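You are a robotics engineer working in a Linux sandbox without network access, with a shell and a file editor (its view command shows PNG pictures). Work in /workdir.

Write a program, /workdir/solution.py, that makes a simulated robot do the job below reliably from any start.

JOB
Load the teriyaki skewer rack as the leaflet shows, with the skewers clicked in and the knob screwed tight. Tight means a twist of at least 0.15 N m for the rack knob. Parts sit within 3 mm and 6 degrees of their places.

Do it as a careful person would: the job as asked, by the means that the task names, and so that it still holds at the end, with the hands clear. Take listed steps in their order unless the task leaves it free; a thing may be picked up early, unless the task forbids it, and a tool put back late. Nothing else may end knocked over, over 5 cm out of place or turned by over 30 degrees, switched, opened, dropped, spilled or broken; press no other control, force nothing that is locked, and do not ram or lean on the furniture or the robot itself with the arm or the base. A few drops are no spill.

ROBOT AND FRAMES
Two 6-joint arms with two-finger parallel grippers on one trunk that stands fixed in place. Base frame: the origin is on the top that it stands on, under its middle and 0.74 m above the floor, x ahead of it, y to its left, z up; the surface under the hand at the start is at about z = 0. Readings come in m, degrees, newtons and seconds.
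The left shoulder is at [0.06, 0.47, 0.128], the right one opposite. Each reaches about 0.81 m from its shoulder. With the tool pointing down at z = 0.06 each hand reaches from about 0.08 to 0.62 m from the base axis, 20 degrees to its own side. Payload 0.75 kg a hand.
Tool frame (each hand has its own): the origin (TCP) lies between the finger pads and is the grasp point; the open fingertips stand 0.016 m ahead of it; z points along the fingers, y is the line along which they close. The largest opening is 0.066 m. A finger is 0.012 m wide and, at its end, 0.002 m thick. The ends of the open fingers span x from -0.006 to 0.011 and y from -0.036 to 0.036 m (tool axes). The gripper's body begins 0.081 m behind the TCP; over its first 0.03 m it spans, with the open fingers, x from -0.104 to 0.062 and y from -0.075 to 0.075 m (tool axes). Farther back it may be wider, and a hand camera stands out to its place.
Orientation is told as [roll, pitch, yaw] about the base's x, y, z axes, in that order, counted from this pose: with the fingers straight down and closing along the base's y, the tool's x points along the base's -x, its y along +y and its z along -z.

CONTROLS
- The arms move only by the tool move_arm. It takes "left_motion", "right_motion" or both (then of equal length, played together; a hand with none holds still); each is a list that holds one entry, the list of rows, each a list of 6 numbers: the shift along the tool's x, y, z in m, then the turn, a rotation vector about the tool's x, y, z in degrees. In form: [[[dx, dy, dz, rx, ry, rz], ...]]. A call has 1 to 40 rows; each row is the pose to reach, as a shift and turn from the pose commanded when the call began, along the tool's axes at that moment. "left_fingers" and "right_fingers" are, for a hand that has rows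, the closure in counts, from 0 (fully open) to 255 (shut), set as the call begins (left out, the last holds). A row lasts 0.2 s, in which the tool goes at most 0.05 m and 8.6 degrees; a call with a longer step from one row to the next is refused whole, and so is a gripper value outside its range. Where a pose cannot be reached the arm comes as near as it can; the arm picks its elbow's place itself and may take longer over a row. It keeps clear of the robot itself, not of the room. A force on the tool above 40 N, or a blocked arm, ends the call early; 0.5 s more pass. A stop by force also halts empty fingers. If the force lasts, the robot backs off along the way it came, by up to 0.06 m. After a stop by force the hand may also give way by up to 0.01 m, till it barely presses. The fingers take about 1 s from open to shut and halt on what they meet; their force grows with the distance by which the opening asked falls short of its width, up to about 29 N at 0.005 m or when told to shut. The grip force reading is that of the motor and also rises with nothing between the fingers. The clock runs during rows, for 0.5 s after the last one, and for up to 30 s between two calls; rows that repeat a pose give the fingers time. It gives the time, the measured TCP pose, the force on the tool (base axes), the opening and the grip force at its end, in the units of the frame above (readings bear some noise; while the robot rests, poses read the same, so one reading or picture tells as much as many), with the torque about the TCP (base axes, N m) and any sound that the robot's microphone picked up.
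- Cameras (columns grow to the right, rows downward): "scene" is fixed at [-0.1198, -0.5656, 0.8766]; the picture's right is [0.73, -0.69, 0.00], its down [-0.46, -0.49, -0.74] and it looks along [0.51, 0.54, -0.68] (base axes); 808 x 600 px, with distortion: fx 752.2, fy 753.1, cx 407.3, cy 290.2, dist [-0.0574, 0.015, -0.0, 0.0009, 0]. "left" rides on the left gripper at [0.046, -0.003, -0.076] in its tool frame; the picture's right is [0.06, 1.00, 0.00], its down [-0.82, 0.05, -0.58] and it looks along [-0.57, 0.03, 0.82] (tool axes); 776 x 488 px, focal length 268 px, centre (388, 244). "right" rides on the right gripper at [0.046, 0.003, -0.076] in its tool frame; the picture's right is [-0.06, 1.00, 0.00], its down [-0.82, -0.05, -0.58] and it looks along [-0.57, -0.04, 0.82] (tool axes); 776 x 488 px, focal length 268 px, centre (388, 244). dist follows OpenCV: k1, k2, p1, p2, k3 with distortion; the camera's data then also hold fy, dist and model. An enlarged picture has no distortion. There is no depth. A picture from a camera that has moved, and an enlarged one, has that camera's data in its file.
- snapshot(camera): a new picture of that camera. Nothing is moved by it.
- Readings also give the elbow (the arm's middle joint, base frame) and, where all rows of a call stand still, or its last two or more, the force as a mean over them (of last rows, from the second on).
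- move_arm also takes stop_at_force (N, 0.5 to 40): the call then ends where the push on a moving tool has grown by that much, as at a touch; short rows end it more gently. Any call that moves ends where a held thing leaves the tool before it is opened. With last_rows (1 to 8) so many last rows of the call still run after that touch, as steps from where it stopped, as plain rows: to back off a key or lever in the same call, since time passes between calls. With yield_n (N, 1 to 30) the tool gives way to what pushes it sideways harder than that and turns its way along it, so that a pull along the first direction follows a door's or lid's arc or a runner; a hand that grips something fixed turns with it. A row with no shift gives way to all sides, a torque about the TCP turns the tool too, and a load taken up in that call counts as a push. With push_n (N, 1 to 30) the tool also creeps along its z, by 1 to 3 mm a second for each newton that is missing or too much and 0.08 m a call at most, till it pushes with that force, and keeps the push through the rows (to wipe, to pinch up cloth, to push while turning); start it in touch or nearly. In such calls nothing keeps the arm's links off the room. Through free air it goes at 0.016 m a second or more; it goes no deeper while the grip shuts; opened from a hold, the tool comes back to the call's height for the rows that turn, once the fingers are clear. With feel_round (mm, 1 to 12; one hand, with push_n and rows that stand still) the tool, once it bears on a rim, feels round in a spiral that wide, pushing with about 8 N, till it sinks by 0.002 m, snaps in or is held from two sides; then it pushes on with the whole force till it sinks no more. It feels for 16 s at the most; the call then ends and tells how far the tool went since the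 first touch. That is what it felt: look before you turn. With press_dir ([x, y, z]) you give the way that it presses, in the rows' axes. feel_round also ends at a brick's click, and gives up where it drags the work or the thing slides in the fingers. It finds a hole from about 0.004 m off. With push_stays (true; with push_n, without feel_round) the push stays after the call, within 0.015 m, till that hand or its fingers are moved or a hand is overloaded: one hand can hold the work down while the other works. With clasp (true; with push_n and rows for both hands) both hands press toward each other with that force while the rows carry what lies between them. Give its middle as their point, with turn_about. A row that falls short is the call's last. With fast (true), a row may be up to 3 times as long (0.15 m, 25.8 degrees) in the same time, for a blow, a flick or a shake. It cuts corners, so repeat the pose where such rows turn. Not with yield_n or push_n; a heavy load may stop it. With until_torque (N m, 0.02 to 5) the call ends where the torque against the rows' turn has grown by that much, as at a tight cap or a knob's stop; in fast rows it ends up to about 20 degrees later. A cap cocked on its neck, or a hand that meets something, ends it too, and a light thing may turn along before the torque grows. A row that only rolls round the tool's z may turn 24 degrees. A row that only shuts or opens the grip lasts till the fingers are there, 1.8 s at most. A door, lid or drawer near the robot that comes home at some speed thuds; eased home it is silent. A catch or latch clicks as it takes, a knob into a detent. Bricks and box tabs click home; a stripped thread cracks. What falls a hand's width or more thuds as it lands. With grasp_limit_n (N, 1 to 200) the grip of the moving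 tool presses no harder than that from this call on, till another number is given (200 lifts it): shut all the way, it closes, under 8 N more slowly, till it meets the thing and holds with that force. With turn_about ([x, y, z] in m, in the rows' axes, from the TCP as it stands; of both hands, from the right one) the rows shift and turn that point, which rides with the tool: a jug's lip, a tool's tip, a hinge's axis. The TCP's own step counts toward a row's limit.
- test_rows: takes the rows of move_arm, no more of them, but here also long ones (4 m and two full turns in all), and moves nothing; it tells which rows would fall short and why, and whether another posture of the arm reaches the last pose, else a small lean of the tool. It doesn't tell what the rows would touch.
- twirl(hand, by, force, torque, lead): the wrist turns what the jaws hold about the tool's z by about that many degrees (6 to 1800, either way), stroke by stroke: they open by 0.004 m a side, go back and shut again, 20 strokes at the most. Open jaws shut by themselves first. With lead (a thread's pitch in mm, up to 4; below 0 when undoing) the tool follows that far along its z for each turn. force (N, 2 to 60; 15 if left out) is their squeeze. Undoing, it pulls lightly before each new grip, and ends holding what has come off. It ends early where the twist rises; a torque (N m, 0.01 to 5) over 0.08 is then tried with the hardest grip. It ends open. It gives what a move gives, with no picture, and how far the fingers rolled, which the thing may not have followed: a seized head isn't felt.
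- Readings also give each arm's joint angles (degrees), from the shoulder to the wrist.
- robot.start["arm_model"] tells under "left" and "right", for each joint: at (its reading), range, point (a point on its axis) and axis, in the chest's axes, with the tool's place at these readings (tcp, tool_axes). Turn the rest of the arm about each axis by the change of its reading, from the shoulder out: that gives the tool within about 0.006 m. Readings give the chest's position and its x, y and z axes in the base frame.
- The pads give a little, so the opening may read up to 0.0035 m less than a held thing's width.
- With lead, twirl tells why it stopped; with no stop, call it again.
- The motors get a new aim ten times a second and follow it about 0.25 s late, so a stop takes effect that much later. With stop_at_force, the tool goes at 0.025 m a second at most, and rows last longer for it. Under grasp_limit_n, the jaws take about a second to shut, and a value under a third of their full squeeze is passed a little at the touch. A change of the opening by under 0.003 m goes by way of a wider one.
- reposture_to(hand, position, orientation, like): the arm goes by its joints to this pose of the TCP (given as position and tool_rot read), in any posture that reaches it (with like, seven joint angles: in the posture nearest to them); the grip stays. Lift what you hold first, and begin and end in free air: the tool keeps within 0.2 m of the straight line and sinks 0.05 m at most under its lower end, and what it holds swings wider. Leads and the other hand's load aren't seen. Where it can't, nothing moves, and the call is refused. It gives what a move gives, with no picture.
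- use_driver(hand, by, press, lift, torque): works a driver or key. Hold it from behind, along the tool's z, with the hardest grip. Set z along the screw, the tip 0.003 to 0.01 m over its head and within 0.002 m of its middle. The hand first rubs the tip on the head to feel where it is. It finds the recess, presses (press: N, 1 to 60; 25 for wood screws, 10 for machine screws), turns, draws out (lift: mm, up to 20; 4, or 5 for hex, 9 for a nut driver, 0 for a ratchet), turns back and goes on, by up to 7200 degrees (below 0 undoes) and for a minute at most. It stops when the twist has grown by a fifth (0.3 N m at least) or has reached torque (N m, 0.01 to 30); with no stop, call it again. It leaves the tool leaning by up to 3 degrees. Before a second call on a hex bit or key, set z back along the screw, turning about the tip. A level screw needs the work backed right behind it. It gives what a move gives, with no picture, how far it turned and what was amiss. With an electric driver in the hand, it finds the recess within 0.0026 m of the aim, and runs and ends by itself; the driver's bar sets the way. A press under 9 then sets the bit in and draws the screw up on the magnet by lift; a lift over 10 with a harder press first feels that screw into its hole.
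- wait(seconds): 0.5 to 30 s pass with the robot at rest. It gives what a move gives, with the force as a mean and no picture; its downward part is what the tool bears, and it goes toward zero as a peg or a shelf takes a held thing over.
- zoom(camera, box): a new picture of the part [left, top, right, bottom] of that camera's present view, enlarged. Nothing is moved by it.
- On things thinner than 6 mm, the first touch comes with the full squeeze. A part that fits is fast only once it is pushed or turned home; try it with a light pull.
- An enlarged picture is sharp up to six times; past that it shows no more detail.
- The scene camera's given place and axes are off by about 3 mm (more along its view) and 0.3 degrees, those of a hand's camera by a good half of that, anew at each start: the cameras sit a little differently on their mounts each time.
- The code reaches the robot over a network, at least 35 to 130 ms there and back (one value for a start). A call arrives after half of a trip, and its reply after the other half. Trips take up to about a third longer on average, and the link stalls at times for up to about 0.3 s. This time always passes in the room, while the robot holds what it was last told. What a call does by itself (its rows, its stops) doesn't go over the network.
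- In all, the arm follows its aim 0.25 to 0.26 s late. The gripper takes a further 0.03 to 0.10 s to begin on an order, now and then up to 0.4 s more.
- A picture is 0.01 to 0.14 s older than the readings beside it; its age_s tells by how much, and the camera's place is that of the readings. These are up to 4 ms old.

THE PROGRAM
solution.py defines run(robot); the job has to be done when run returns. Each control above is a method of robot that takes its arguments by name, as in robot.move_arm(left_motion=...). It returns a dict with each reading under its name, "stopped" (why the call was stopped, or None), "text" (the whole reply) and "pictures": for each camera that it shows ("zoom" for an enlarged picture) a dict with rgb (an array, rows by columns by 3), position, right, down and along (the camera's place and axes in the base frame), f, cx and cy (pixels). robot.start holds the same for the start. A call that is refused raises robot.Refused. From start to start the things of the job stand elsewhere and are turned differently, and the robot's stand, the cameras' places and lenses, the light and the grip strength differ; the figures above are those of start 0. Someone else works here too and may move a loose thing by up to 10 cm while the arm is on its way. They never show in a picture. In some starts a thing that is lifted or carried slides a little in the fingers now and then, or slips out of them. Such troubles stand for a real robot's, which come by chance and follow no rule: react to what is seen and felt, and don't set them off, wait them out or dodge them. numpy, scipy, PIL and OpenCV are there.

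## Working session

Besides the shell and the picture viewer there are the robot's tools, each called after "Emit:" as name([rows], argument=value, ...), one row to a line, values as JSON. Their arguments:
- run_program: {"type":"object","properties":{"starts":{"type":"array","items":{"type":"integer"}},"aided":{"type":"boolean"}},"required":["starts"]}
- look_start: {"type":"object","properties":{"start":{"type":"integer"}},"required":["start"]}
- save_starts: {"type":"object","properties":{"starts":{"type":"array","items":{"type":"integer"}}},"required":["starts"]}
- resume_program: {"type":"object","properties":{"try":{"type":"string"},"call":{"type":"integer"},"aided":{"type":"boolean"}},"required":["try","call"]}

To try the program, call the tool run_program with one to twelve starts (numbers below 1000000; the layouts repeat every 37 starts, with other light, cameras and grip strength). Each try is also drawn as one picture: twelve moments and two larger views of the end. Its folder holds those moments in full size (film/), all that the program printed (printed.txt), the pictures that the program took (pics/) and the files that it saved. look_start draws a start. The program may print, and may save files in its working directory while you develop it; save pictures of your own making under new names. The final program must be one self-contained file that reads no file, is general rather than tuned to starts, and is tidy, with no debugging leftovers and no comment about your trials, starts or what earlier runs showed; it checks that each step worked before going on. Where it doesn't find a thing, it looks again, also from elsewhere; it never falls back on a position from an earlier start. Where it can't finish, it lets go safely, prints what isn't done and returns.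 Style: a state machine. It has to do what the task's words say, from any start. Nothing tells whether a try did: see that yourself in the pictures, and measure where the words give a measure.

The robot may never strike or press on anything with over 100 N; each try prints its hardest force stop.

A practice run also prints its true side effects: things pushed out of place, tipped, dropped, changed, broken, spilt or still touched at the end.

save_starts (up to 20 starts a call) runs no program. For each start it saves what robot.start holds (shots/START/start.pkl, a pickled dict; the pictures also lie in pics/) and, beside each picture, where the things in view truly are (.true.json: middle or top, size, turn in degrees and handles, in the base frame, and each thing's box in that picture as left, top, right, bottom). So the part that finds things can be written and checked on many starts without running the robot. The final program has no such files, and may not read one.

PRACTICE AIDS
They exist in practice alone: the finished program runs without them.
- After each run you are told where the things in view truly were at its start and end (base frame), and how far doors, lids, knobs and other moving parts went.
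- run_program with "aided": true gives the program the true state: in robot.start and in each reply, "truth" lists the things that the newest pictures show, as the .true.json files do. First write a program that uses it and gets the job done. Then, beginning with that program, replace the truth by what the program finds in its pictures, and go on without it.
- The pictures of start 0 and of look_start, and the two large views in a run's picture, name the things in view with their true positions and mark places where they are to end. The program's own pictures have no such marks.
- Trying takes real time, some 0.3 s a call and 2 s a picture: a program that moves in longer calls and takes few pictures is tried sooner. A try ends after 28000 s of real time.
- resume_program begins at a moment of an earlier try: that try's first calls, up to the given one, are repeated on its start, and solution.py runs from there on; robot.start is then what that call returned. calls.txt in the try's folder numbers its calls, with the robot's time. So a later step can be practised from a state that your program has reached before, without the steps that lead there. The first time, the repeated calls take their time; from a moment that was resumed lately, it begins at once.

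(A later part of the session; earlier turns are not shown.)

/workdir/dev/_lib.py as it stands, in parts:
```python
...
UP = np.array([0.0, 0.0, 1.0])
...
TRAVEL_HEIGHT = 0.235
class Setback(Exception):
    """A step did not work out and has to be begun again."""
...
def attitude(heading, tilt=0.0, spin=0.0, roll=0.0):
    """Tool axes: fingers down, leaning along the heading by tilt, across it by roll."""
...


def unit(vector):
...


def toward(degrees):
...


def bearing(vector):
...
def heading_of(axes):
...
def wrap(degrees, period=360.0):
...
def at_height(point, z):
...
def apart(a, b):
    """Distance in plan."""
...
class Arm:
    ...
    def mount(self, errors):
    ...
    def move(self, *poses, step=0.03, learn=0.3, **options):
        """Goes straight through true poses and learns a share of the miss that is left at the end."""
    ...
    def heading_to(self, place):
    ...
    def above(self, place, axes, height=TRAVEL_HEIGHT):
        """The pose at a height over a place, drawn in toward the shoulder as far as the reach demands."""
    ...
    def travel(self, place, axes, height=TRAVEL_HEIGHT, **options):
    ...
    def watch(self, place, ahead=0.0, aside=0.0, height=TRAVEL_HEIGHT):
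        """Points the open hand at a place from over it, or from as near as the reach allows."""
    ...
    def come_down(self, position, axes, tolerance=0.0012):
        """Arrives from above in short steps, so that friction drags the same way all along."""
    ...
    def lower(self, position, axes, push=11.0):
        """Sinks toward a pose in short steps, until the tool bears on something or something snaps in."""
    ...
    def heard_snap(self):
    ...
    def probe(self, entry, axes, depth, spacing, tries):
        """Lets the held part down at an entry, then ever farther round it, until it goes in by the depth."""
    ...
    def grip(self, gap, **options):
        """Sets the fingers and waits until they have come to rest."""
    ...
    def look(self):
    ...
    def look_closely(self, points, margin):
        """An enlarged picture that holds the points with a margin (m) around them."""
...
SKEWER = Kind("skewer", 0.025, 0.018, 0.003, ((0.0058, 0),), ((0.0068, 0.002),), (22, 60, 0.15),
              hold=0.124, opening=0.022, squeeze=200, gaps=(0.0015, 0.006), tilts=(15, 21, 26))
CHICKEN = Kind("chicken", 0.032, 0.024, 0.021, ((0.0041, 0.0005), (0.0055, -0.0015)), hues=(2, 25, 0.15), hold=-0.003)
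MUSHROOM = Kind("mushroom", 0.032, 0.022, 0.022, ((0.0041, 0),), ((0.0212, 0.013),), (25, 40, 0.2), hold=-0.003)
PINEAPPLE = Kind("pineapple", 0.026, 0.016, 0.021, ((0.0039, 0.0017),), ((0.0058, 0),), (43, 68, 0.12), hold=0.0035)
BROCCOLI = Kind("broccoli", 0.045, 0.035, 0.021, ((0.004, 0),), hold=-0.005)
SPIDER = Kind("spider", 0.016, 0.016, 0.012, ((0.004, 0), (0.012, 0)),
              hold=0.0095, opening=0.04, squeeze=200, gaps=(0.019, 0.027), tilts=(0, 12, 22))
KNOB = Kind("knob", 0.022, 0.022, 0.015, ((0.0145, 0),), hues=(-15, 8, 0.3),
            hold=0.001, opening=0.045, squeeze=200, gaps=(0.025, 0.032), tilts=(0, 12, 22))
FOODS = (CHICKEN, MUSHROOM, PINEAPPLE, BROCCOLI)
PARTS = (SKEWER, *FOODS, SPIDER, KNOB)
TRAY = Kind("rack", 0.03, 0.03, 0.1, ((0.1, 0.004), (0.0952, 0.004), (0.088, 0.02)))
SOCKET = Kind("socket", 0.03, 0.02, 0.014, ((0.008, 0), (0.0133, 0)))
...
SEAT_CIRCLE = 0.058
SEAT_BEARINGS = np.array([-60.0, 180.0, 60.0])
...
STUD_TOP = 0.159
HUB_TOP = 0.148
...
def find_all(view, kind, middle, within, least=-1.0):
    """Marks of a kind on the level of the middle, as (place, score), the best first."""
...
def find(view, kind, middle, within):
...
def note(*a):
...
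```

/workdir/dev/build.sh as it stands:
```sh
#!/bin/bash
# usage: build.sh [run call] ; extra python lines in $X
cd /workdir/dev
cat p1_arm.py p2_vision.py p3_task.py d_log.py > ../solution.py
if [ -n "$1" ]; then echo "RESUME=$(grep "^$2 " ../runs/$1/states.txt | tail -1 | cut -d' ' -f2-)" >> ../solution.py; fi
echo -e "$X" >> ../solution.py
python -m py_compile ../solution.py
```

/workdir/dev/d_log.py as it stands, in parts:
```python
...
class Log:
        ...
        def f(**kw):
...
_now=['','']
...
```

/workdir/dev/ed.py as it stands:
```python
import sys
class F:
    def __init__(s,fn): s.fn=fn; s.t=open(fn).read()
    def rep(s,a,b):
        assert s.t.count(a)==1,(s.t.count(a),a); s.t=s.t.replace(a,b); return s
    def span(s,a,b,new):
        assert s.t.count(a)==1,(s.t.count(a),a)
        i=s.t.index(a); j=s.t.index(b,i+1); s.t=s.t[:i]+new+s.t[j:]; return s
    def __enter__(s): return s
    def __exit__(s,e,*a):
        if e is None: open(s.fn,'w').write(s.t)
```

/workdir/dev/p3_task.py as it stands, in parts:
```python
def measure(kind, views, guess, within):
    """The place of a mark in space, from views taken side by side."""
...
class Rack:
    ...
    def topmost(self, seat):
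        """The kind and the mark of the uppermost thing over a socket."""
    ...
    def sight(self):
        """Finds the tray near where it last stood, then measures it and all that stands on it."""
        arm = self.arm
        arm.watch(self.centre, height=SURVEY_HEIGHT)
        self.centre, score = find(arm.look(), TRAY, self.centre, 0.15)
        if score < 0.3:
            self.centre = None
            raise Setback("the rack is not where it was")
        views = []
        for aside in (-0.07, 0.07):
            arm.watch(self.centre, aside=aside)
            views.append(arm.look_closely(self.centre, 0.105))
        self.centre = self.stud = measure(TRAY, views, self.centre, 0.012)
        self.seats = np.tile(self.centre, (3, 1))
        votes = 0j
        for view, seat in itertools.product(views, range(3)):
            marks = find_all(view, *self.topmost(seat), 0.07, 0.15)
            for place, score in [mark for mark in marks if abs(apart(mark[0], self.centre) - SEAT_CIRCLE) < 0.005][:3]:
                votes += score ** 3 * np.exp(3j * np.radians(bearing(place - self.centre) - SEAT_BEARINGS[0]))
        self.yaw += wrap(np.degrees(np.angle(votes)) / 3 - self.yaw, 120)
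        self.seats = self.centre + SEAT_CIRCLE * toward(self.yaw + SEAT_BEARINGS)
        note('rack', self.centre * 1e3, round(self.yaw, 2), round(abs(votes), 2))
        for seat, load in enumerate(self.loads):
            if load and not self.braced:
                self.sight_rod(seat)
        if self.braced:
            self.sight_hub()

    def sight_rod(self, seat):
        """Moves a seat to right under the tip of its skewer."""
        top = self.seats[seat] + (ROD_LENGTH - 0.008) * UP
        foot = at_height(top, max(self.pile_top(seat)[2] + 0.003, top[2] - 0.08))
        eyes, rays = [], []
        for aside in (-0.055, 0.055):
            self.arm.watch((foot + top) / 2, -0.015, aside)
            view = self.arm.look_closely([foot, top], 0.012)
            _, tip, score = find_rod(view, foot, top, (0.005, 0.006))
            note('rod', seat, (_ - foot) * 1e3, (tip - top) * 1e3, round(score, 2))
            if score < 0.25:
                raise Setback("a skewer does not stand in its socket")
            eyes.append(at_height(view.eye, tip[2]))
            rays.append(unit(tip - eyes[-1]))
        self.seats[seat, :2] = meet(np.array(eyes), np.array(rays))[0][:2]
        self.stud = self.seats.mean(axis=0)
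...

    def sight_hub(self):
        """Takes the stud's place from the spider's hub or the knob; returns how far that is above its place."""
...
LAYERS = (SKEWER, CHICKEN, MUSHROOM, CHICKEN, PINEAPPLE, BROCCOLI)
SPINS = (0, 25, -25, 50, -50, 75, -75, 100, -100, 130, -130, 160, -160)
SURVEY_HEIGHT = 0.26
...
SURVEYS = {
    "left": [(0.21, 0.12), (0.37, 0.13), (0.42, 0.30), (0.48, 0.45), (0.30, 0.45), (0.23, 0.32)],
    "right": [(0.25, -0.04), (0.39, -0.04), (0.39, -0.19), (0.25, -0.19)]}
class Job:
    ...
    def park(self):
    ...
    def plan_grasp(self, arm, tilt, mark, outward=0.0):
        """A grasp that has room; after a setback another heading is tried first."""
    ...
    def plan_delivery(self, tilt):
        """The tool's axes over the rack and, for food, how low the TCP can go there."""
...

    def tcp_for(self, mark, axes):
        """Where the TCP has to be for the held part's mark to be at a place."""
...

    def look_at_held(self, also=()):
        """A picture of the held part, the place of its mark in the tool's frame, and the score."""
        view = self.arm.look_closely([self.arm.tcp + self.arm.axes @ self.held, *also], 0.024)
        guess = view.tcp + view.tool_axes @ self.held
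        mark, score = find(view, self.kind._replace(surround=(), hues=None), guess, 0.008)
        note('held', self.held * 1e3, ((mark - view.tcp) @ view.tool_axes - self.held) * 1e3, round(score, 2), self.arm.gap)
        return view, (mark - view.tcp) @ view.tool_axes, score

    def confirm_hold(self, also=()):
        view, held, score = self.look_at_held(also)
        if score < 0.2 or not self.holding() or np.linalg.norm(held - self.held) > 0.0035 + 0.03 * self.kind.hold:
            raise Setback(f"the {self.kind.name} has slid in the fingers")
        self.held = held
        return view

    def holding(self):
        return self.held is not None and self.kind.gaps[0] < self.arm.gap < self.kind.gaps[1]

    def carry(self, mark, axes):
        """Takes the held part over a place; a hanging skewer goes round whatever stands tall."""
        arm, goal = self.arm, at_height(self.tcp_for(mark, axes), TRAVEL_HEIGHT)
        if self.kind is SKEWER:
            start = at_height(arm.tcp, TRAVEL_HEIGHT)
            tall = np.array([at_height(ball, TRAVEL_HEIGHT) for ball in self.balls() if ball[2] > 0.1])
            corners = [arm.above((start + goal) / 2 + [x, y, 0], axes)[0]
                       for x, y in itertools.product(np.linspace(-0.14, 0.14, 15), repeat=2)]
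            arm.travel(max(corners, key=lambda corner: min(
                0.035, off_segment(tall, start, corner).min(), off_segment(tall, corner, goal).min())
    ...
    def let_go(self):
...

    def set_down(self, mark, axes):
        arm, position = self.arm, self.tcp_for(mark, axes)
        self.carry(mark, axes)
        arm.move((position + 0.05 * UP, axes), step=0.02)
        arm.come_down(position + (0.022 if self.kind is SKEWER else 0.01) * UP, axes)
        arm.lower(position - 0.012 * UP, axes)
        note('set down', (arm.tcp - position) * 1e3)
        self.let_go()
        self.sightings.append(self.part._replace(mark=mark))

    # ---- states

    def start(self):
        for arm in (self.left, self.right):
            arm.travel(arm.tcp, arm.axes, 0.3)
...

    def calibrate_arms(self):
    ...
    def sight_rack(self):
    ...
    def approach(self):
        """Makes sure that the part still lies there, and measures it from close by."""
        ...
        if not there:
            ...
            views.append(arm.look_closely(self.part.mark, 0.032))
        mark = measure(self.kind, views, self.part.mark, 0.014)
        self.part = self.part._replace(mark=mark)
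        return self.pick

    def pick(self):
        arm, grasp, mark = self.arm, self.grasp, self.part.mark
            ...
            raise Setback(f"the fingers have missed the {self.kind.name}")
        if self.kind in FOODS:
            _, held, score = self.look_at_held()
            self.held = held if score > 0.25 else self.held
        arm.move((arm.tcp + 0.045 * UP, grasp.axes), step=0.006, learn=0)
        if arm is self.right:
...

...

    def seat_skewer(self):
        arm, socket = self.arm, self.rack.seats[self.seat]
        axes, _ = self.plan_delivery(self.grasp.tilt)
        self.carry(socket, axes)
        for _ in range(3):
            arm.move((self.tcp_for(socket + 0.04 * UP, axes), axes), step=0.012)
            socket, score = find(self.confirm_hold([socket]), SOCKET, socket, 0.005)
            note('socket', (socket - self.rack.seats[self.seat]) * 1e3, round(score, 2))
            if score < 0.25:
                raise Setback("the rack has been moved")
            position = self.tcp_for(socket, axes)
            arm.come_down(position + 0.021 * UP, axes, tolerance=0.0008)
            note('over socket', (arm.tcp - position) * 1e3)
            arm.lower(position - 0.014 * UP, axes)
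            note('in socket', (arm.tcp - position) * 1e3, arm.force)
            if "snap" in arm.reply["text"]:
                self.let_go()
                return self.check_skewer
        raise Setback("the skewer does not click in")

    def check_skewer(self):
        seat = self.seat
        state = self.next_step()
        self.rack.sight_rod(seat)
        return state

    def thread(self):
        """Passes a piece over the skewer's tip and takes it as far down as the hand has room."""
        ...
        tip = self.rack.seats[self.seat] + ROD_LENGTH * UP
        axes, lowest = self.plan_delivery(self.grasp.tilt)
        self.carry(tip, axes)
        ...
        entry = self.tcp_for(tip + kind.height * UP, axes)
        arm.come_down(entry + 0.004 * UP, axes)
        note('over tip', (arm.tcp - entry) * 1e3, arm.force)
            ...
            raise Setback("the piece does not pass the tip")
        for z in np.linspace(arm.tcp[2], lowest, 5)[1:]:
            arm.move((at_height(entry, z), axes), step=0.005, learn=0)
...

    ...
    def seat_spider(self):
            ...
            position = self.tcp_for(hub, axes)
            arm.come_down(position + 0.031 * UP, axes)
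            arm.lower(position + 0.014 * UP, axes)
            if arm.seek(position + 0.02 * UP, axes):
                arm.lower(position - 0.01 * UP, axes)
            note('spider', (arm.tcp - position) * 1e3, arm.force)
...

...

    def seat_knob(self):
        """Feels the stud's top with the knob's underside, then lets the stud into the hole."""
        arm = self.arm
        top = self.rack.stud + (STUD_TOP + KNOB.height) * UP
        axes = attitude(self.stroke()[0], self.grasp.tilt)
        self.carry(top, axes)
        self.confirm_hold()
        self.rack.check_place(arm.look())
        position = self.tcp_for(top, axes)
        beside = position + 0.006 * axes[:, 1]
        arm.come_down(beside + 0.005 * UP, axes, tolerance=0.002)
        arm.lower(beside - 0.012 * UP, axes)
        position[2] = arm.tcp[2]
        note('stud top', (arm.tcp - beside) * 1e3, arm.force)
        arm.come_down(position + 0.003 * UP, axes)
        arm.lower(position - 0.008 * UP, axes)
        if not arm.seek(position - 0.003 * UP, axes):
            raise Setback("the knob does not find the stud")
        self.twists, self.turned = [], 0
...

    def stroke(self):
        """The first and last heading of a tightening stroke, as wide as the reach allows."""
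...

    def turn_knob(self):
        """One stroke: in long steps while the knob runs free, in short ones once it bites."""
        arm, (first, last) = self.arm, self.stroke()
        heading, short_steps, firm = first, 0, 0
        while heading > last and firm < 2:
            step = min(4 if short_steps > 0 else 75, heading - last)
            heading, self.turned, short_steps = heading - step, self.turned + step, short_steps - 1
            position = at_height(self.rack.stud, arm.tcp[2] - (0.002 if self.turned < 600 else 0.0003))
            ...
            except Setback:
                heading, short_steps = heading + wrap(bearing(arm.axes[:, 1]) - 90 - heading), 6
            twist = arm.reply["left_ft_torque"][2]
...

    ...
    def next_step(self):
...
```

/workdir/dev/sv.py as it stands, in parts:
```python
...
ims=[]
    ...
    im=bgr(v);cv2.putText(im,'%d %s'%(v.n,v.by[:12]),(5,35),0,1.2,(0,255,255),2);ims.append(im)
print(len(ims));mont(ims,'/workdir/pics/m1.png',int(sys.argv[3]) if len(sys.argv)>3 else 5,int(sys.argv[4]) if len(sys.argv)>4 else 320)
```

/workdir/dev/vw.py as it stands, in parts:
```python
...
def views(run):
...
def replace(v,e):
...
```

```bash
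cd /workdir/dev && python - <<'E'
from ed import F
with F('p3_task.py') as f:
    # rack: seats from any views
    f.span('''        self.centre = self.stud = measure(TRAY, views, self.centre, 0.012)''','''    def sight_rod''','''        self.centre = measure(TRAY, views, self.centre, 0.012)
        self.find_seats(views)
        if self.braced:
            self.sight_hub()
        else:
            self.sight_rods()

    def find_seats(self, views):
        self.stud, self.seats = self.centre, np.tile(self.centre, (3, 1))
        votes = 0j
        for view, seat in itertools.product(views, range(3)):
            marks = find_all(view, *self.topmost(seat), 0.07, 0.15)
            for place, score in [mark for mark in marks if abs(apart(mark[0], self.centre) - SEAT_CIRCLE) < 0.005][:3]:
                votes += score ** 3 * np.exp(3j * np.radians(bearing(place - self.centre) - SEAT_BEARINGS[0]))
        self.yaw += wrap(np.degrees(np.angle(votes)) / 3 - self.yaw, 120)
        self.seats = self.centre + SEAT_CIRCLE * toward(self.yaw + SEAT_BEARINGS)
        note('rack', self.centre * 1e3, round(self.yaw, 2), round(abs(votes), 2))

    def follow(self, view):
        """Finds the moved rack in a single view, for when the hand is not free."""
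        centre, score = find(view, TRAY, self.centre, 0.12)
        if score < 0.2:
            raise Setback("the rack has been moved")
        self.centre = find(view, TRAY, centre, 0.005)[0]
        self.find_seats([view])

    def sight_rods(self):
        for seat, load in enumerate(self.loads):
            if load:
                self.sight_rod(seat)

''')
    f.rep('130, -130, 160, -160)','125, -125, 145, -145)')
    f.rep('(0.30, 0.45), (0.23, 0.32)]','(0.31, 0.45), (0.2, 0.43), (0.24, 0.31)]')
    f.span('''    def look_at_held''','''    def holding''','''    def look_at_held(self, also=()):
        """A picture of the held part, how far its mark shows from its place in the tool's frame, and the score."""
        view = self.arm.look_closely([self.arm.tcp + self.arm.axes @ self.held, *also], 0.024)
        guess = view.tcp + view.tool_axes @ self.held
        mark, score = max(find_all(view, self.kind._replace(surround=(), hues=None), guess, 0.009),
                          key=lambda found: found[1] - 10 * apart(found[0], guess), default=(guess, 0.0))
        note('held', self.held * 1e3, (mark - guess) @ view.tool_axes * 1e3, round(score, 2), self.arm.gap)
        return view, (mark - guess) @ view.tool_axes, score

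    def sight_line(self):
        """The camera's ray through the held part's mark, in the tool's frame, for each metre of descent."""
        ray = self.held - self.arm.mount(self.arm.errors)[0]
        return -ray / (self.arm.axes[2] @ ray)

    def confirm_hold(self, also=()):
        """Renews the held part's place. One that has slid down shows shifted toward the camera."""
        view, shift, score = self.look_at_held(also)
        if score < 0.2 or not self.holding():
            raise Setback(f"the {self.kind.name} has slid in the fingers")
        self.held = self.held + shift
        if shift[0] > 0.0012 + 0.007 * self.kind.hold:
            slant = self.sight_line() + self.arm.axes[2]
            self.held = self.held - shift @ slant / (slant @ slant) * self.sight_line()
            note('SLID', -shift @ slant / (slant @ slant) * 1e3)
        return view

''')
    f.span('''    def set_down''','''    # ---- states''','''    def set_down(self, mark, axes):
        arm, position = self.arm, self.tcp_for(mark, axes)
        self.carry(mark, axes)
        arm.move((position + 0.05 * UP, axes), step=0.02)
        if self.kind is SKEWER:
            arm.probe(position + 0.016 * UP, axes, 0.007, 0.002, 12)
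        else:
            arm.come_down(position + 0.018 * UP, axes, tolerance=0.003)
        arm.lower(position - 0.016 * UP, axes)
        note('set down', (arm.tcp - position) * 1e3)
        self.let_go()
        self.sightings.append(self.part._replace(mark=mark))

''')
    f.rep('''        mark = measure(self.kind, views, self.part.mark, 0.014)
''','''        mark = measure(self.kind, views, self.part.mark, 0.014)
        if self.kind is SKEWER:
            level = at_height(mark, self.rack.centre[2] + SKEWER.level - TRAY.level)
            mark = np.mean([find(view, SKEWER, level, 0.006)[0] for view in views], axis=0)
''')
    f.rep('''        if self.kind in FOODS:
            _, held, score = self.look_at_held()
            self.held = held if score > 0.25 else self.held
''','''        _, shift, score = self.look_at_held()
        if score > 0.25 and (self.kind in FOODS or np.linalg.norm(shift) < 0.004):
            self.held = self.held + shift
''')
    f.rep('''        if self.kind in FOODS:
            self.vacated.append''','''        if self.kind in FOODS and all(apart(mark, spot) > 0.04 for spot in self.vacated):
            self.vacated.append''')
    f.span('''    def seat_skewer''','''    def thread''','''    def seat_skewer(self):
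        arm, rack = self.arm, self.rack
        for _ in range(3):
            axes, _ = self.delivery()
            self.carry(rack.seats[self.seat], axes)
            socket, score = find(self.confirm_hold([rack.seats[self.seat]]), SOCKET, rack.seats[self.seat], 0.005)
            note('socket', (socket - rack.seats[self.seat]) * 1e3, round(score, 2))
            if score < 0.25:
                rack.follow(arm.look())
                continue
            position = self.tcp_for(socket, axes)
            arm.come_down(position + 0.036 * UP, axes, tolerance=0.003)
            if arm.probe(position + SKEWER.height * UP, axes, 0.009, 0.002, 7) and not arm.heard_snap():
                arm.lower(position - 0.022 * UP, axes, push=22)
            note('in socket', (arm.tcp - position) * 1e3, arm.force)
            if arm.heard_snap():
                self.let_go()
                return self.check_skewer
        raise Setback("the skewer does not click in")

    def check_skewer(self):
        state = self.next_step()
        self.rack.sight_rods()
        return state

''')
    f.rep('''        axes, lowest = self.plan_delivery(self.grasp.tilt)''','''        axes, lowest = self.delivery()''')
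    f.span('''        arm.come_down(entry + 0.004 * UP, axes)''','''        for z in np.linspace(arm.tcp[2], lowest''','''        if not arm.probe(entry, axes, 0.008, 0.0025, 7):
            raise Setback("the piece does not pass the tip")
''')
    f.rep('''        axes, _ = self.plan_delivery(self.grasp.tilt)
        for _ in range(3):
            self.carry(hub''','''        axes, _ = self.delivery()
        for _ in range(2):
            self.carry(hub''')
    f.span('''            arm.come_down(position + 0.031 * UP, axes)''','''                arm.lower(position - 0.01 * UP''','''            if arm.probe(position + 0.027 * UP, axes, 0.016, 0.0012, 9):
''')
    f.rep('''    def tcp_for(''','''    def delivery(self):
        plan = self.plan_delivery(self.grasp.tilt)
        if not plan:
            raise Setback("the rack is out of reach with this grasp")
        return plan

    def tcp_for(''')
    f.span('''    def seat_knob''','''    def stroke''','''    def seat_knob(self):
        """Sights the hub past the held knob, then lets the stud into the knob's hole."""
        arm, rack = self.arm, self.rack
        hub, heading = rack.stud + HUB_TOP * UP, arm.heading_to(rack.stud)
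        axes = attitude(heading, self.grasp.tilt)
        self.carry(hub + 0.02 * toward(heading), axes)
        hub, score = find(self.confirm_hold([hub]), SPIDER, hub, 0.005)
        note('hub past knob', (hub - rack.stud) * 1e3, round(score, 2))
        if score < 0.2:
            raise Setback("the rack has been moved")
        entry = self.tcp_for(hub + (STUD_TOP - HUB_TOP + KNOB.height) * UP, axes)
        if not arm.probe(entry, axes, 0.005, 0.0012, 14):
            raise Setback("the knob does not find the stud")
        rack.stud = at_height(arm.tcp + arm.axes @ (self.held * [1, 0, 1]), rack.stud[2])
        self.twists, self.turned = [], 0
        return self.turn_knob

''')
    f.rep('''        arm, (first, last) = self.arm, self.stroke()
        heading, short_steps, firm = first, 0, 0
''','''        arm, (first, last) = self.arm, self.stroke()
        if not self.rack.capped:
            first = (first + last) / 2
        heading, short_steps, firm = first, 0, 0
''')
    f.rep("wrap(bearing(arm.axes[:, 1]) - 90 - heading)","wrap(heading_of(arm.axes) - heading)")
E
cat > e13.py <<'E'
def HOOK(job):
    rng=np.random.default_rng(int(abs(job.left.tcp[0])*1e7))
    job.start(); job.calibrate_arms(); job.sight_rack()
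    plan=[(k,1) for k in rng.permutation(np.array([CHICKEN,CHICKEN,MUSHROOM,MUSHROOM,PINEAPPLE,PINEAPPLE,BROCCOLI,BROCCOLI,None],object)[:8])]
    plan=[(SKEWER,0),(SKEWER,1),(SPIDER,None),(KNOB,None),(SKEWER,1)]+plan
    first=list(job.sightings)
    for i,(kind,seat) in enumerate(plan):
        kind=[k for k in PARTS if k.name==kind[0]][0]
        job.steps=[(kind,seat)]*2; _now[:]=kind.name,'exp'
        try:
            cand=[p for p in first if p.kind is kind and apart(p.mark,job.left.shoulder)>.2]
            job.part=min(cand,key=lambda p:apart(p.mark,job.rack.centre)); first=[p for p in first if p is not job.part]
            job.grasp=job.plan_grasp(job.left,kind.tilts[0],job.part.mark) or job.plan_grasp(job.left,kind.tilts[1],job.part.mark) or job.plan_grasp(job.right,15,job.part.mark)
            job.approach(); job.pick(); arm=job.arm
            if i==0:
                job.seat_skewer(); job.check_skewer(); continue
            goal=job.rack.seats[1] if arm is job.left else np.array([.27,-.02,0]); u=rng.uniform(-.4,.75)
            axes=attitude(arm.heading_to(goal),job.grasp.tilt)
            if u<0: arm.move(arm.above(arm.tcp,arm.axes,TRAVEL_HEIGHT+u*2*(TRAVEL_HEIGHT-arm.tcp[2])),step=.02); end=arm.tcp+.03*UP
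            else:
                d=at_height(goal-arm.tcp,0); arm.travel(arm.tcp+u*d,arm.axes,step=.02); end=arm.above(arm.tcp+.03*unit(d),arm.axes)[0]
            place=arm.tcp.copy()
            arm.move((end,arm.axes),step=.016,gap=min(arm.gap+.016,.066)); job.held=None
            note('DROP',kind.name,place*1e3)
            arm.grip(.066)
            _now[1]='dropped'
            for aside in (-.05,.05):
                arm.watch(at_height(place,.02),aside=aside,height=SURVEY_HEIGHT); arm.look_closely(at_height(place,.02),.12)
            T=[t for t in Log.me.truth or [] if 'centre' in t and kind.name[:5] in t['name'].replace('brace','spider')]
            if T:
                t=min(T,key=lambda t:apart(t['centre'],place)-.2*(t.get('tilt',0)>5)); note('LANDED',t['name'],np.array(t['centre'])*1e3,round(apart(t['centre'],place)*1e3),'tilt',t.get('tilt'))
        except Exception as e:
            note('!!',repr(e))
            try: job.let_go()
            except Exception: pass
    job.steps=[]; job.park()
    return job.finish
E
X="$(cat e13.py)" ./build.sh
```

```text
(no output)
```

Emit:
run_program(starts=[37,38,39,40,46,79,80,85], aided=true)

```text
start 37: the program ran to its end; ended at 598 s after 416 calls; force stops 0; side effects: none; picture: runs/030_start37/film.png
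truly, at the start (base frame, m): skewer rack middle [0.361, 0.145, 0.094], turned -90.0 degrees; chicken chunk middle [0.22, 0.445, 0.02], turned 107.0 degrees; chicken chunk middle [0.241, 0.376, 0.02], turned 154.0 degrees; chicken chunk middle [0.262, 0.307, 0.02], turned -159.0 degrees; mushroom cap middle [0.25, -0.027, 0.021], turned 118.0 degrees; mushroom cap middle [0.247, -0.099, 0.021], turned 165.0 degrees; mushroom cap middle [0.243, -0.171, 0.021], turned -148.0 degrees; chicken chunk middle [0.289, 0.466, 0.02], turned 169.0 degrees; chicken chunk middle [0.31, 0.397, 0.02], turned -144.0 degrees; chicken chunk middle [0.331, 0.328, 0.02], turned -97.0 degrees; pineapple chunk middle [0.32, -0.031, 0.018], turned -180.0 degrees; pineapple chunk middle [0.317, -0.104, 0.018], turned -133.0 degrees; pineapple chunk middle [0.315, -0.176, 0.018], turned -86.0 degrees; broccoli crown middle [0.394, -0.034, 0.029], turned -149.0 degrees; broccoli crown middle [0.39, -0.106, 0.029], turned -102.0 degrees; broccoli crown middle [0.387, -0.178, 0.029], turned -55.0 degrees
truly, at the end (base frame, m): skewer rack middle [0.361, 0.145, 0.094], turned -90.0 degrees; chicken chunk middle [0.22, 0.445, 0.02], turned 107.0 degrees; chicken chunk middle [0.241, 0.376, 0.02], turned 154.0 degrees; chicken chunk middle [0.262, 0.307, 0.02], turned -159.0 degrees; mushroom cap middle [0.284, 0.084, 0.037], turned 127.0 degrees; mushroom cap middle [0.26, -0.047, 0.021], turned 146.0 degrees; mushroom cap middle [0.243, -0.171, 0.021], turned -148.0 degrees; chicken chunk middle [0.289, 0.466, 0.02], turned 169.0 degrees; chicken chunk middle [0.31, 0.397, 0.02], turned -144.0 degrees; chicken chunk middle [0.35, 0.182, 0.022], turned -175.0 degrees; pineapple chunk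 middle [0.318, -0.026, 0.018], turned -177.0 degrees; pineapple chunk middle [0.313, -0.065, 0.018], turned -131.0 degrees; pineapple chunk middle [0.315, -0.176, 0.018], turned -86.0 degrees; broccoli crown middle [0.399, 0.032, 0.017], turned 105.0 degrees; broccoli crown middle [0.396, -0.11, 0.029], turned -101.0 degrees; broccoli crown middle [0.387, -0.178, 0.029], turned -55.0 degrees

start 38: the program ran to its end; ended at 588 s after 414 calls; force stops 0; side effects: none; picture: runs/030_start38/film.png
truly, at the start (base frame, m): skewer rack middle [0.379, 0.095, 0.094], turned -91.0 degrees; chicken chunk middle [0.181, 0.41, 0.02], turned 81.0 degrees; chicken chunk middle [0.169, 0.339, 0.02], turned 128.0 degrees; chicken chunk middle [0.158, 0.268, 0.02], turned 175.0 degrees; mushroom cap middle [0.226, -0.081, 0.021], turned 122.0 degrees; mushroom cap middle [0.228, -0.153, 0.021], turned 169.0 degrees; mushroom cap middle [0.229, -0.225, 0.021], turned -144.0 degrees; chicken chunk middle [0.252, 0.398, 0.02], turned 143.0 degrees; chicken chunk middle [0.24, 0.327, 0.02], turned -170.0 degrees; chicken chunk middle [0.229, 0.256, 0.02], turned -123.0 degrees; pineapple chunk middle [0.297, -0.08, 0.018], turned -176.0 degrees; pineapple chunk middle [0.299, -0.153, 0.018], turned -129.0 degrees; pineapple chunk middle [0.301, -0.226, 0.018], turned -82.0 degrees; broccoli crown middle [0.37, -0.078, 0.029], turned -145.0 degrees; broccoli crown middle [0.371, -0.15, 0.029], turned -98.0 degrees; broccoli crown middle [0.373, -0.222, 0.029], turned -51.0 degrees
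truly, at the end (base frame, m): skewer rack middle [0.379, 0.095, 0.094], turned -91.0 degrees; chicken chunk middle [0.181, 0.41, 0.02], turned 81.0 degrees; chicken chunk middle [0.169, 0.339, 0.02], turned 128.0 degrees; chicken chunk middle [0.158, 0.268, 0.02], turned 175.0 degrees; mushroom cap middle [0.223, -0.084, 0.021], turned 122.0 degrees; mushroom cap middle [0.26, -0.066, 0.025], turned 171.0 degrees; mushroom cap middle [0.229, -0.225, 0.021], turned -144.0 degrees; chicken chunk middle [0.252, 0.398, 0.02], turned 143.0 degrees; chicken chunk middle [0.282, 0.204, 0.012], turned -177.0 degrees; chicken chunk middle [0.23, 0.253, 0.02], turned -131.0 degrees; pineapple chunk middle [0.303, 0.013, 0.017], turned 127.0 degrees; pineapple chunk middle [0.298, -0.152, 0.018], turned -130.0 degrees; pineapple chunk middle [0.301, -0.225, 0.018], turned -82.0 degrees; broccoli crown middle [0.371, -0.078, 0.029], turned -145.0 degrees; broccoli crown middle [0.365, -0.158, 0.027], turned -92.0 degrees; broccoli crown middle [0.373, -0.222, 0.029], turned -51.0 degrees

start 39: the program ran to its end; ended at 583 s after 405 calls; force stops 0; side effects: none; picture: runs/030_start39/film.png
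truly, at the start (base frame, m): skewer rack middle [0.36, 0.144, 0.094], turned -92.0 degrees; chicken chunk middle [0.249, 0.475, 0.02], turned 92.0 degrees; chicken chunk middle [0.252, 0.403, 0.02], turned 139.0 degrees; chicken chunk middle [0.255, 0.331, 0.02], turned -174.0 degrees; mushroom cap middle [0.239, -0.02, 0.021], turned 119.0 degrees; mushroom cap middle [0.236, -0.092, 0.021], turned 166.0 degrees; mushroom cap middle [0.233, -0.163, 0.021], turned -147.0 degrees; chicken chunk middle [0.321, 0.478, 0.02], turned 154.0 degrees; chicken chunk middle [0.324, 0.406, 0.02], turned -159.0 degrees; chicken chunk middle [0.327, 0.334, 0.02], turned -112.0 degrees; pineapple chunk middle [0.309, -0.023, 0.018], turned -179.0 degrees; pineapple chunk middle [0.307, -0.096, 0.018], turned -132.0 degrees; pineapple chunk middle [0.305, -0.168, 0.018], turned -85.0 degrees; broccoli crown middle [0.383, -0.025, 0.029], turned -148.0 degrees; broccoli crown middle [0.38, -0.097, 0.029], turned -101.0 degrees; broccoli crown middle [0.377, -0.169, 0.029], turned -54.0 degrees
truly, at the end (base frame, m): skewer rack middle [0.36, 0.144, 0.094], turned -92.0 degrees; chicken chunk middle [0.249, 0.475, 0.02], turned 92.0 degrees; chicken chunk middle [0.252, 0.403, 0.02], turned 140.0 degrees; chicken chunk middle [0.261, 0.362, 0.025], turned -171.0 degrees; mushroom cap middle [0.28, 0.092, 0.037], turned 127.0 degrees; mushroom cap middle [0.268, 0.021, 0.019], turned 167.0 degrees; mushroom cap middle [0.233, -0.164, 0.021], turned -147.0 degrees; chicken chunk middle [0.321, 0.478, 0.02], turned 154.0 degrees; chicken chunk middle [0.324, 0.406, 0.02], turned -159.0 degrees; chicken chunk middle [0.268, 0.273, 0.017], turned 177.0 degrees; pineapple chunk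 middle [0.308, -0.024, 0.018], turned -178.0 degrees; pineapple chunk middle [0.309, -0.102, 0.018], turned 132.0 degrees; pineapple chunk middle [0.305, -0.168, 0.018], turned -85.0 degrees; broccoli crown middle [0.383, -0.025, 0.029], turned -148.0 degrees; broccoli crown middle [0.387, -0.124, 0.027], turned -109.0 degrees; broccoli crown middle [0.377, -0.169, 0.029], turned -54.0 degrees

start 40: the program ran to its end; ended at 572 s after 385 calls; force stops 0; side effects: none; picture: runs/030_start40/film.png
truly, at the start (base frame, m): skewer rack middle [0.391, 0.146, 0.094], turned -88.0 degrees; chicken chunk middle [0.198, 0.447, 0.02], turned 109.0 degrees; chicken chunk middle [0.221, 0.378, 0.02], turned 156.0 degrees; chicken chunk middle [0.244, 0.31, 0.02], turned -157.0 degrees; mushroom cap middle [0.274, -0.012, 0.021], turned 116.0 degrees; mushroom cap middle [0.268, -0.084, 0.021], turned 163.0 degrees; mushroom cap middle [0.261, -0.155, 0.021], turned -150.0 degrees; chicken chunk middle [0.266, 0.47, 0.02], turned 171.0 degrees; chicken chunk middle [0.289, 0.401, 0.02], turned -142.0 degrees; chicken chunk middle [0.312, 0.333, 0.02], turned -95.0 degrees; pineapple chunk middle [0.344, -0.018, 0.018], turned 178.0 degrees; pineapple chunk middle [0.338, -0.091, 0.018], turned -135.0 degrees; pineapple chunk middle [0.333, -0.163, 0.018], turned -88.0 degrees; broccoli crown middle [0.418, -0.024, 0.029], turned -151.0 degrees; broccoli crown middle [0.411, -0.096, 0.029], turned -104.0 degrees; broccoli crown middle [0.404, -0.168, 0.029], turned -57.0 degrees
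truly, at the end (base frame, m): skewer rack middle [0.391, 0.146, 0.094], turned -88.0 degrees; chicken chunk middle [0.198, 0.447, 0.02], turned 109.0 degrees; chicken chunk middle [0.221, 0.378, 0.02], turned 156.0 degrees; chicken chunk middle [0.244, 0.31, 0.02], turned -157.0 degrees; mushroom cap middle [0.288, 0.013, 0.021], turned 118.0 degrees; mushroom cap middle [0.309, 0.056, 0.011], turned 155.0 degrees; mushroom cap middle [0.261, -0.156, 0.021], turned -150.0 degrees; chicken chunk middle [0.266, 0.47, 0.02], turned 171.0 degrees; chicken chunk middle [0.289, 0.401, 0.02], turned -142.0 degrees; chicken chunk middle [0.316, 0.331, 0.02], turned -101.0 degrees; pineapple chunk middle [0.341, 0.015, 0.018], turned 176.0 degrees; pineapple chunk middle [0.324, -0.061, 0.018], turned -128.0 degrees; pineapple chunk middle [0.333, -0.164, 0.018], turned -88.0 degrees; broccoli crown middle [0.418, -0.024, 0.029], turned -151.0 degrees; broccoli crown middle [0.203, -0.001, 0.018], turned -48.0 degrees; broccoli crown middle [0.404, -0.168, 0.029], turned -57.0 degrees

start 46: the program ran to its end; ended at 588 s after 441 calls; force stops 0; side effects: none; picture: runs/030_start46/film.png
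truly, at the start (base frame, m): skewer rack middle [0.376, 0.135, 0.094], turned -90.0 degrees; chicken chunk middle [0.214, 0.447, 0.02], turned 106.0 degrees; chicken chunk middle [0.233, 0.378, 0.02], turned 153.0 degrees; chicken chunk middle [0.253, 0.308, 0.02], turned -160.0 degrees; mushroom cap middle [0.21, -0.024, 0.021], turned 119.0 degrees; mushroom cap middle [0.208, -0.096, 0.021], turned 166.0 degrees; mushroom cap middle [0.206, -0.168, 0.021], turned -147.0 degrees; chicken chunk middle [0.283, 0.466, 0.02], turned 168.0 degrees; chicken chunk middle [0.303, 0.397, 0.02], turned -145.0 degrees; chicken chunk middle [0.322, 0.328, 0.02], turned -98.0 degrees; pineapple chunk middle [0.28, -0.026, 0.018], turned -179.0 degrees; pineapple chunk middle [0.279, -0.099, 0.018], turned -132.0 degrees; pineapple chunk middle [0.278, -0.172, 0.018], turned -85.0 degrees; broccoli crown middle [0.354, -0.027, 0.029], turned -148.0 degrees; broccoli crown middle [0.351, -0.099, 0.029], turned -101.0 degrees; broccoli crown middle [0.349, -0.172, 0.029], turned -54.0 degrees
truly, at the end (base frame, m): skewer rack middle [0.376, 0.135, 0.094], turned -90.0 degrees; chicken chunk middle [0.214, 0.447, 0.02], turned 106.0 degrees; chicken chunk middle [0.233, 0.378, 0.02], turned 153.0 degrees; chicken chunk middle [0.276, 0.251, 0.017], turned -160.0 degrees; mushroom cap middle [0.26, 0.056, 0.011], turned 120.0 degrees; mushroom cap middle [0.208, -0.096, 0.021], turned 168.0 degrees; mushroom cap middle [0.206, -0.168, 0.021], turned -147.0 degrees; chicken chunk middle [0.283, 0.466, 0.02], turned 168.0 degrees; chicken chunk middle [0.303, 0.397, 0.02], turned -145.0 degrees; chicken chunk middle [0.322, 0.33, 0.02], turned -105.0 degrees; pineapple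 chunk middle [0.329, 0.028, 0.019], turned 28.0 degrees; pineapple chunk middle [0.294, -0.021, 0.018], turned -135.0 degrees; pineapple chunk middle [0.278, -0.172, 0.018], turned -85.0 degrees; broccoli crown middle [0.378, -0.039, 0.028], turned -140.0 degrees; broccoli crown middle [0.345, -0.089, 0.029], turned -98.0 degrees; broccoli crown middle [0.349, -0.172, 0.029], turned -54.0 degrees

start 79: the program ran to its end; ended at 588 s after 415 calls; force stops 0; side effects: none; picture: runs/030_start79/film.png
truly, at the start (base frame, m): skewer rack middle [0.371, 0.135, 0.094], turned -93.0 degrees; chicken chunk middle [0.223, 0.486, 0.02], turned 90.0 degrees; chicken chunk middle [0.223, 0.414, 0.02], turned 137.0 degrees; chicken chunk middle [0.223, 0.342, 0.02], turned -176.0 degrees; mushroom cap middle [0.275, -0.035, 0.021], turned 123.0 degrees; mushroom cap middle [0.277, -0.107, 0.021], turned 170.0 degrees; mushroom cap middle [0.28, -0.179, 0.021], turned -143.0 degrees; chicken chunk middle [0.295, 0.486, 0.02], turned 152.0 degrees; chicken chunk middle [0.295, 0.414, 0.02], turned -161.0 degrees; chicken chunk middle [0.295, 0.342, 0.02], turned -114.0 degrees; pineapple chunk middle [0.345, -0.033, 0.018], turned -175.0 degrees; pineapple chunk middle [0.348, -0.106, 0.018], turned -128.0 degrees; pineapple chunk middle [0.352, -0.178, 0.018], turned -81.0 degrees; broccoli crown middle [0.419, -0.03, 0.029], turned -144.0 degrees; broccoli crown middle [0.421, -0.102, 0.029], turned -97.0 degrees; broccoli crown middle [0.423, -0.174, 0.029], turned -50.0 degrees
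truly, at the end (base frame, m): skewer rack middle [0.371, 0.135, 0.094], turned -93.0 degrees; chicken chunk middle [0.223, 0.486, 0.02], turned 90.0 degrees; chicken chunk middle [0.223, 0.414, 0.02], turned 137.0 degrees; chicken chunk middle [0.223, 0.342, 0.02], turned -176.0 degrees; mushroom cap middle [0.274, -0.035, 0.021], turned 132.0 degrees; mushroom cap middle [0.264, 0.043, 0.011], turned 81.0 degrees; mushroom cap middle [0.28, -0.179, 0.021], turned -143.0 degrees; chicken chunk middle [0.295, 0.486, 0.02], turned 152.0 degrees; chicken chunk middle [0.295, 0.414, 0.02], turned -161.0 degrees; chicken chunk middle [0.295, 0.342, 0.02], turned -114.0 degrees; pineapple chunk middle [0.319, 0.089, 0.018], turned -173.0 degrees; pineapple chunk middle [0.341, -0.055, 0.018], turned -131.0 degrees; pineapple chunk middle [0.352, -0.178, 0.018], turned -81.0 degrees; broccoli crown middle [0.415, 0.025, 0.018], turned 15.0 degrees; broccoli crown middle [0.422, -0.102, 0.029], turned -97.0 degrees; broccoli crown middle [0.424, -0.174, 0.029], turned -50.0 degrees

start 80: the program ran to its end; ended at 602 s after 434 calls; force stops 0; side effects: none; picture: runs/030_start80/film.png
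truly, at the start (base frame, m): skewer rack middle [0.368, 0.14, 0.094], turned -88.0 degrees; chicken chunk middle [0.233, 0.503, 0.02], turned 89.0 degrees; chicken chunk middle [0.232, 0.431, 0.02], turned 136.0 degrees; chicken chunk middle [0.231, 0.359, 0.02], turned -177.0 degrees; mushroom cap middle [0.257, -0.023, 0.021], turned 118.0 degrees; mushroom cap middle [0.253, -0.095, 0.021], turned 165.0 degrees; mushroom cap middle [0.249, -0.167, 0.021], turned -148.0 degrees; chicken chunk middle [0.305, 0.502, 0.02], turned 151.0 degrees; chicken chunk middle [0.304, 0.43, 0.02], turned -162.0 degrees; chicken chunk middle [0.303, 0.358, 0.02], turned -115.0 degrees; pineapple chunk middle [0.327, -0.028, 0.018], turned 180.0 degrees; pineapple chunk middle [0.324, -0.101, 0.018], turned -133.0 degrees; pineapple chunk middle [0.321, -0.173, 0.018], turned -86.0 degrees; broccoli crown middle [0.401, -0.032, 0.029], turned -149.0 degrees; broccoli crown middle [0.397, -0.104, 0.029], turned -102.0 degrees; broccoli crown middle [0.392, -0.176, 0.029], turned -55.0 degrees
truly, at the end (base frame, m): skewer rack middle [0.368, 0.14, 0.094], turned -88.0 degrees; chicken chunk middle [0.233, 0.503, 0.02], turned 89.0 degrees; chicken chunk middle [0.232, 0.431, 0.02], turned 136.0 degrees; chicken chunk middle [0.252, 0.258, 0.012], turned -175.0 degrees; mushroom cap middle [0.279, 0.039, 0.011], turned 123.0 degrees; mushroom cap middle [0.236, 0.082, 0.011], turned -127.0 degrees; mushroom cap middle [0.249, -0.167, 0.021], turned -148.0 degrees; chicken chunk middle [0.305, 0.502, 0.02], turned 151.0 degrees; chicken chunk middle [0.304, 0.43, 0.02], turned -162.0 degrees; chicken chunk middle [0.349, 0.177, 0.022], turned -142.0 degrees; pineapple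 chunk middle [0.341, 0.077, 0.029], turned 108.0 degrees; pineapple chunk middle [0.323, -0.103, 0.018], turned -126.0 degrees; pineapple chunk middle [0.321, -0.173, 0.018], turned -86.0 degrees; broccoli crown middle [0.375, 0.022, 0.017], turned -140.0 degrees; broccoli crown middle [0.316, -0.039, 0.026], turned -117.0 degrees; broccoli crown middle [0.392, -0.176, 0.029], turned -55.0 degrees

start 85: the program ran to its end; ended at 574 s after 420 calls; force stops 0; side effects: none; picture: runs/030_start85/film.png
truly, at the start (base frame, m): skewer rack middle [0.361, 0.145, 0.094], turned -90.0 degrees; chicken chunk middle [0.224, 0.477, 0.02], turned 72.0 degrees; chicken chunk middle [0.201, 0.408, 0.02], turned 119.0 degrees; chicken chunk middle [0.179, 0.34, 0.02], turned 166.0 degrees; mushroom cap middle [0.267, -0.025, 0.021], turned 126.0 degrees; mushroom cap middle [0.273, -0.096, 0.021], turned 173.0 degrees; mushroom cap middle [0.279, -0.168, 0.021], turned -140.0 degrees; chicken chunk middle [0.292, 0.454, 0.02], turned 134.0 degrees; chicken chunk middle [0.27, 0.386, 0.02], turned -179.0 degrees; chicken chunk middle [0.247, 0.317, 0.02], turned -132.0 degrees; pineapple chunk middle [0.337, -0.019, 0.018], turned -172.0 degrees; pineapple chunk middle [0.344, -0.092, 0.018], turned -125.0 degrees; pineapple chunk middle [0.351, -0.164, 0.018], turned -78.0 degrees; broccoli crown middle [0.411, -0.012, 0.029], turned -141.0 degrees; broccoli crown middle [0.416, -0.084, 0.029], turned -94.0 degrees; broccoli crown middle [0.422, -0.156, 0.029], turned -47.0 degrees
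truly, at the end (base frame, m): skewer rack middle [0.361, 0.145, 0.094], turned -90.0 degrees; chicken chunk middle [0.224, 0.477, 0.02], turned 72.0 degrees; chicken chunk middle [0.201, 0.408, 0.02], turned 119.0 degrees; chicken chunk middle [0.179, 0.34, 0.02], turned 166.0 degrees; mushroom cap middle [0.24, 0.06, 0.011], turned 89.0 degrees; mushroom cap middle [0.274, -0.091, 0.021], turned 176.0 degrees; mushroom cap middle [0.279, -0.168, 0.021], turned -140.0 degrees; chicken chunk middle [0.292, 0.454, 0.02], turned 134.0 degrees; chicken chunk middle [0.34, 0.272, 0.012], turned -4.0 degrees; chicken chunk middle [0.23, 0.343, 0.02], turned -130.0 degrees; pineapple chunk middle [0.315, 0.045, 0.016], turned 152.0 degrees; pineapple chunk middle [0.331, 0.005, 0.018], turned -128.0 degrees; pineapple chunk middle [0.351, -0.164, 0.018], turned -78.0 degrees; broccoli crown middle [0.458, 0.059, 0.017], turned -171.0 degrees; broccoli crown middle [0.343, -0.054, 0.027], turned -43.0 degrees; broccoli crown middle [0.422, -0.156, 0.029], turned -47.0 degrees
```

```bash
cd /workdir/dev && for r in ../runs/030_*; do echo -n "${r#*030_start}: "; grep -h "DROP\|LANDED" $r/out.txt | sed 's/  */ /g; s/\[ /[/g; s/ \]/]/g' | awk '/DROP/{printf "%s z%d", substr($3,1,2), $6; printf " "} /LANDED/{printf "(d%s t%s) ", $(NF-2), $NF}'; echo; done; grep -h '!!\|SLID' ../runs/030_*/out.txt | cut -c1-150; grep -h "probe\|in socket" ../runs/030_*/out.txt | sed 's/  */ /g' | head -20; tail -qn1 ../runs/030_*/out.txt | head -2
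```

```text
37: sk z235 (d108 t0) sp z155 kn z235 sk z209 (d226 t0) br z154 (d63 t151) mu z235 (d4 t0) pi z156 (d3 t0) mu z234 (d4 t0) br z197 (d142 t151) pi z234 (d3 t0) ch z234 (d54 t180) 
38: sk z235 (d166 t0) kn z234 sk z234 (d85 t0) pi z234 (d22 t90) ch z206 (d7 t0) mu z138 (d12 t0) mu z233 (d11 t16) ch z234 (d9 t0) pi z109 (d167 t90) br z234 (d14 t65) 
39: sk z213 (d189 t0) kn z235 sk z224 (d229 t0) mu z233 (d3 t0) pi z147 (d2 t0) ch z235 (d53 t90) pi z233 (d58 t180) mu z233 (d7 t39) ch z235 (d13 t90) br z139 (d23 t68) 
40: sk z224 (d182 t0) sp z235 kn z234 mu z234 (d10 t0) br z234 (d117 t64) mu z236 (d11 t0) ch z139 (d8 t0) pi z235 (d11 t0) pi z164 (d11 t0) 
46: sk z234 (d105 t0) sp z233 kn z199 sk z233 (d108 t0) ch z213 (d2 t0) br z136 (d29 t57) br z149 (d61 t57) mu z233 (d3 t0) pi z235 (d42 t50) mu z178 (d4 t0) ch z235 (d24 t90) pi z234 (d61 t50) 
79: sk z200 (d204 t0) sp z234 kn z234 sk z235 (d128 t0) pi z233 (d8 t0) mu z138 (d9 t0) pi z236 (d10 t0) mu z231 (d51 t180) br z237 (d22 t121) 
80: sk z206 (d189 t0) sp z235 kn z236 sk z235 (d86 t0) ch z236 (d61 t180) pi z234 (d19 t90) mu z234 (d6 t0) ch z235 (d51 t180) br z182 (d38 t92) br z234 (d19 t77) mu z234 (d65 t180) pi z127 (d178 t90) 
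85: sk z234 (d153 t0) sp z235 kn z235 sk z235 (d139 t0) pi z234 (d4 t0) mu z234 (d45 t180) pi z234 (d44 t90) mu z153 (d155 t180) br z236 (d80 t68) br z232 (d30 t69) ch z234 (d53 t180) 
[331] !! AttributeError("'NoneType' object has no attribute 'arm'")
[165] !! Setback('the spider is not where it was')
[224] !! Setback('the broccoli is not where it was')
[153] !! Setback('the spider is not where it was')
[346] !! Setback('the broccoli is not where it was')
[205] !! Setback('the skewer is not where it was')
[214] !! Setback('the broccoli is not where it was')
[219] !! AttributeError("'NoneType' object has no attribute 'arm'")
[236] !! AttributeError("'NoneType' object has no attribute 'arm'")
[299] !! AttributeError("'NoneType' object has no attribute 'arm'")
[375] !! AttributeError("'NoneType' object has no attribute 'arm'")
[389] !! Setback('the chicken cannot be measured')
[118] probe 0 [ 0.69 -0.52 -14.94] [ 4.2 -4.5 0. ]
[120] in socket [ 0.41 -0.8 -0.43] [ 4. -4.3 0.3]
[122] probe 0 [ -0.28 0.37 -16.77] [ 0.6 -0.4 2.5]
[123] in socket [-0.68 0.46 0.33] [ 2.3 -2.1 8.7]
[113] probe 0 [ 0.59 0.12 -15.07] [ 1.3 -1. 2.4]
[115] in socket [0.69 0.72 0.13] [0.8 0.1 2.4]
[116] probe 0 [ 0.32 -0.04 -15.94] [ 6.5 -4.9 1.8]
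[117] in socket [0.01 0.15 0.27] [ 3.2 -2.8 7.1]
[114] probe 0 [ -0.33 -0.52 -16.11] [ 1.2 -0.7 1.3]
[115] in socket [-0.25 -0.51 0.09] [-0.2 -0.5 5.7]
[113] probe 0 [ -0.55 0.59 -15.07] [-3.4 4.5 -1. ]
[115] in socket [0.97 0.89 0.41] [-0.1 2.3 5.7]
[113] probe 0 [ 0.17 0.22 -16.73] [-4. 4.5 -1.2]
[115] in socket [1.18 0.24 0.22] [ 3.7 -2.5 3.1]
[116] probe 0 [ 0.21 0.05 -17.05] [ 0.7 -2.1 2.6]
[117] in socket [ 0.11 -1.46 -0.15] [ 4.8 -6.1 2.8]
[416] END 0 clock 597.7 real 576
[414] END 0 clock 588.2 real 575
```

```bash
cd /workdir/dev && cat sv.py mont.py | head -30; cat > t8.py <<'E'
from vw import *
kinds=sys.argv[1].split(','); ims=[]
for r in sorted(glob.glob('/workdir/runs/030_*')):
    r=os.path.basename(r); V=[v for v in views(r) if v.state=='dropped'][::2]
    for v in V:
        if v.kind in kinds:
            im=plan(v,v.args[0],float(sys.argv[2]),.015,float(sys.argv[2])/int(sys.argv[4])*2); cv2.putText(im,f'{r[9:]}:{v.n}',(2,12),0,.45,(0,0,255)); ims.append(im[:int(sys.argv[4]),:int(sys.argv[4])])
c=int(sys.argv[3]); ims+=[0*ims[0]]*(-len(ims)%c)
cv2.imwrite('/workdir/pics/m1.png',np.vstack([np.hstack(ims[i:i+c]) for i in range(0,len(ims),c)]))
E
python t8.py spider,knob 0.12 5 290
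```

```text
# sv.py run n0 n1 [cols] [width] : montage of the views logged between calls n0..n1 (or a python filter)
from vw import *
run=sys.argv[1]
V=views(run);V=[v for v in V if eval(sys.argv[2],dict(v=v,n=v.n,**{k:getattr(v,k,None) for k in('by','kind','state','side')}))]
ims=[]
for v in V:
    im=bgr(v);cv2.putText(im,'%d %s'%(v.n,v.by[:12]),(5,35),0,1.2,(0,255,255),2);ims.append(im)
print(len(ims));mont(ims,'/workdir/pics/m1.png',int(sys.argv[3]) if len(sys.argv)>3 else 5,int(sys.argv[4]) if len(sys.argv)>4 else 320)
import sys, cv2, numpy as np
def mont(ims, out, cols=3, w=640):
    ims=[cv2.imread(i) if isinstance(i,str) else i for i in ims]
    h=max(int(i.shape[0]*w/i.shape[1]) for i in ims)
    rows=(len(ims)+cols-1)//cols
    M=np.zeros((rows*h,cols*w,3),np.uint8)
    for k,i in enumerate(ims):
        hh=int(i.shape[0]*w/i.shape[1])
        M[(k//cols)*h:(k//cols)*h+hh,(k%cols)*w:(k%cols+1)*w]=cv2.resize(i,(w,hh),interpolation=cv2.INTER_AREA)
    cv2.imwrite(out,M)
if __name__=='__main__':
    mont(sys.argv[4:],sys.argv[1],int(sys.argv[2]),int(sys.argv[3]))
```

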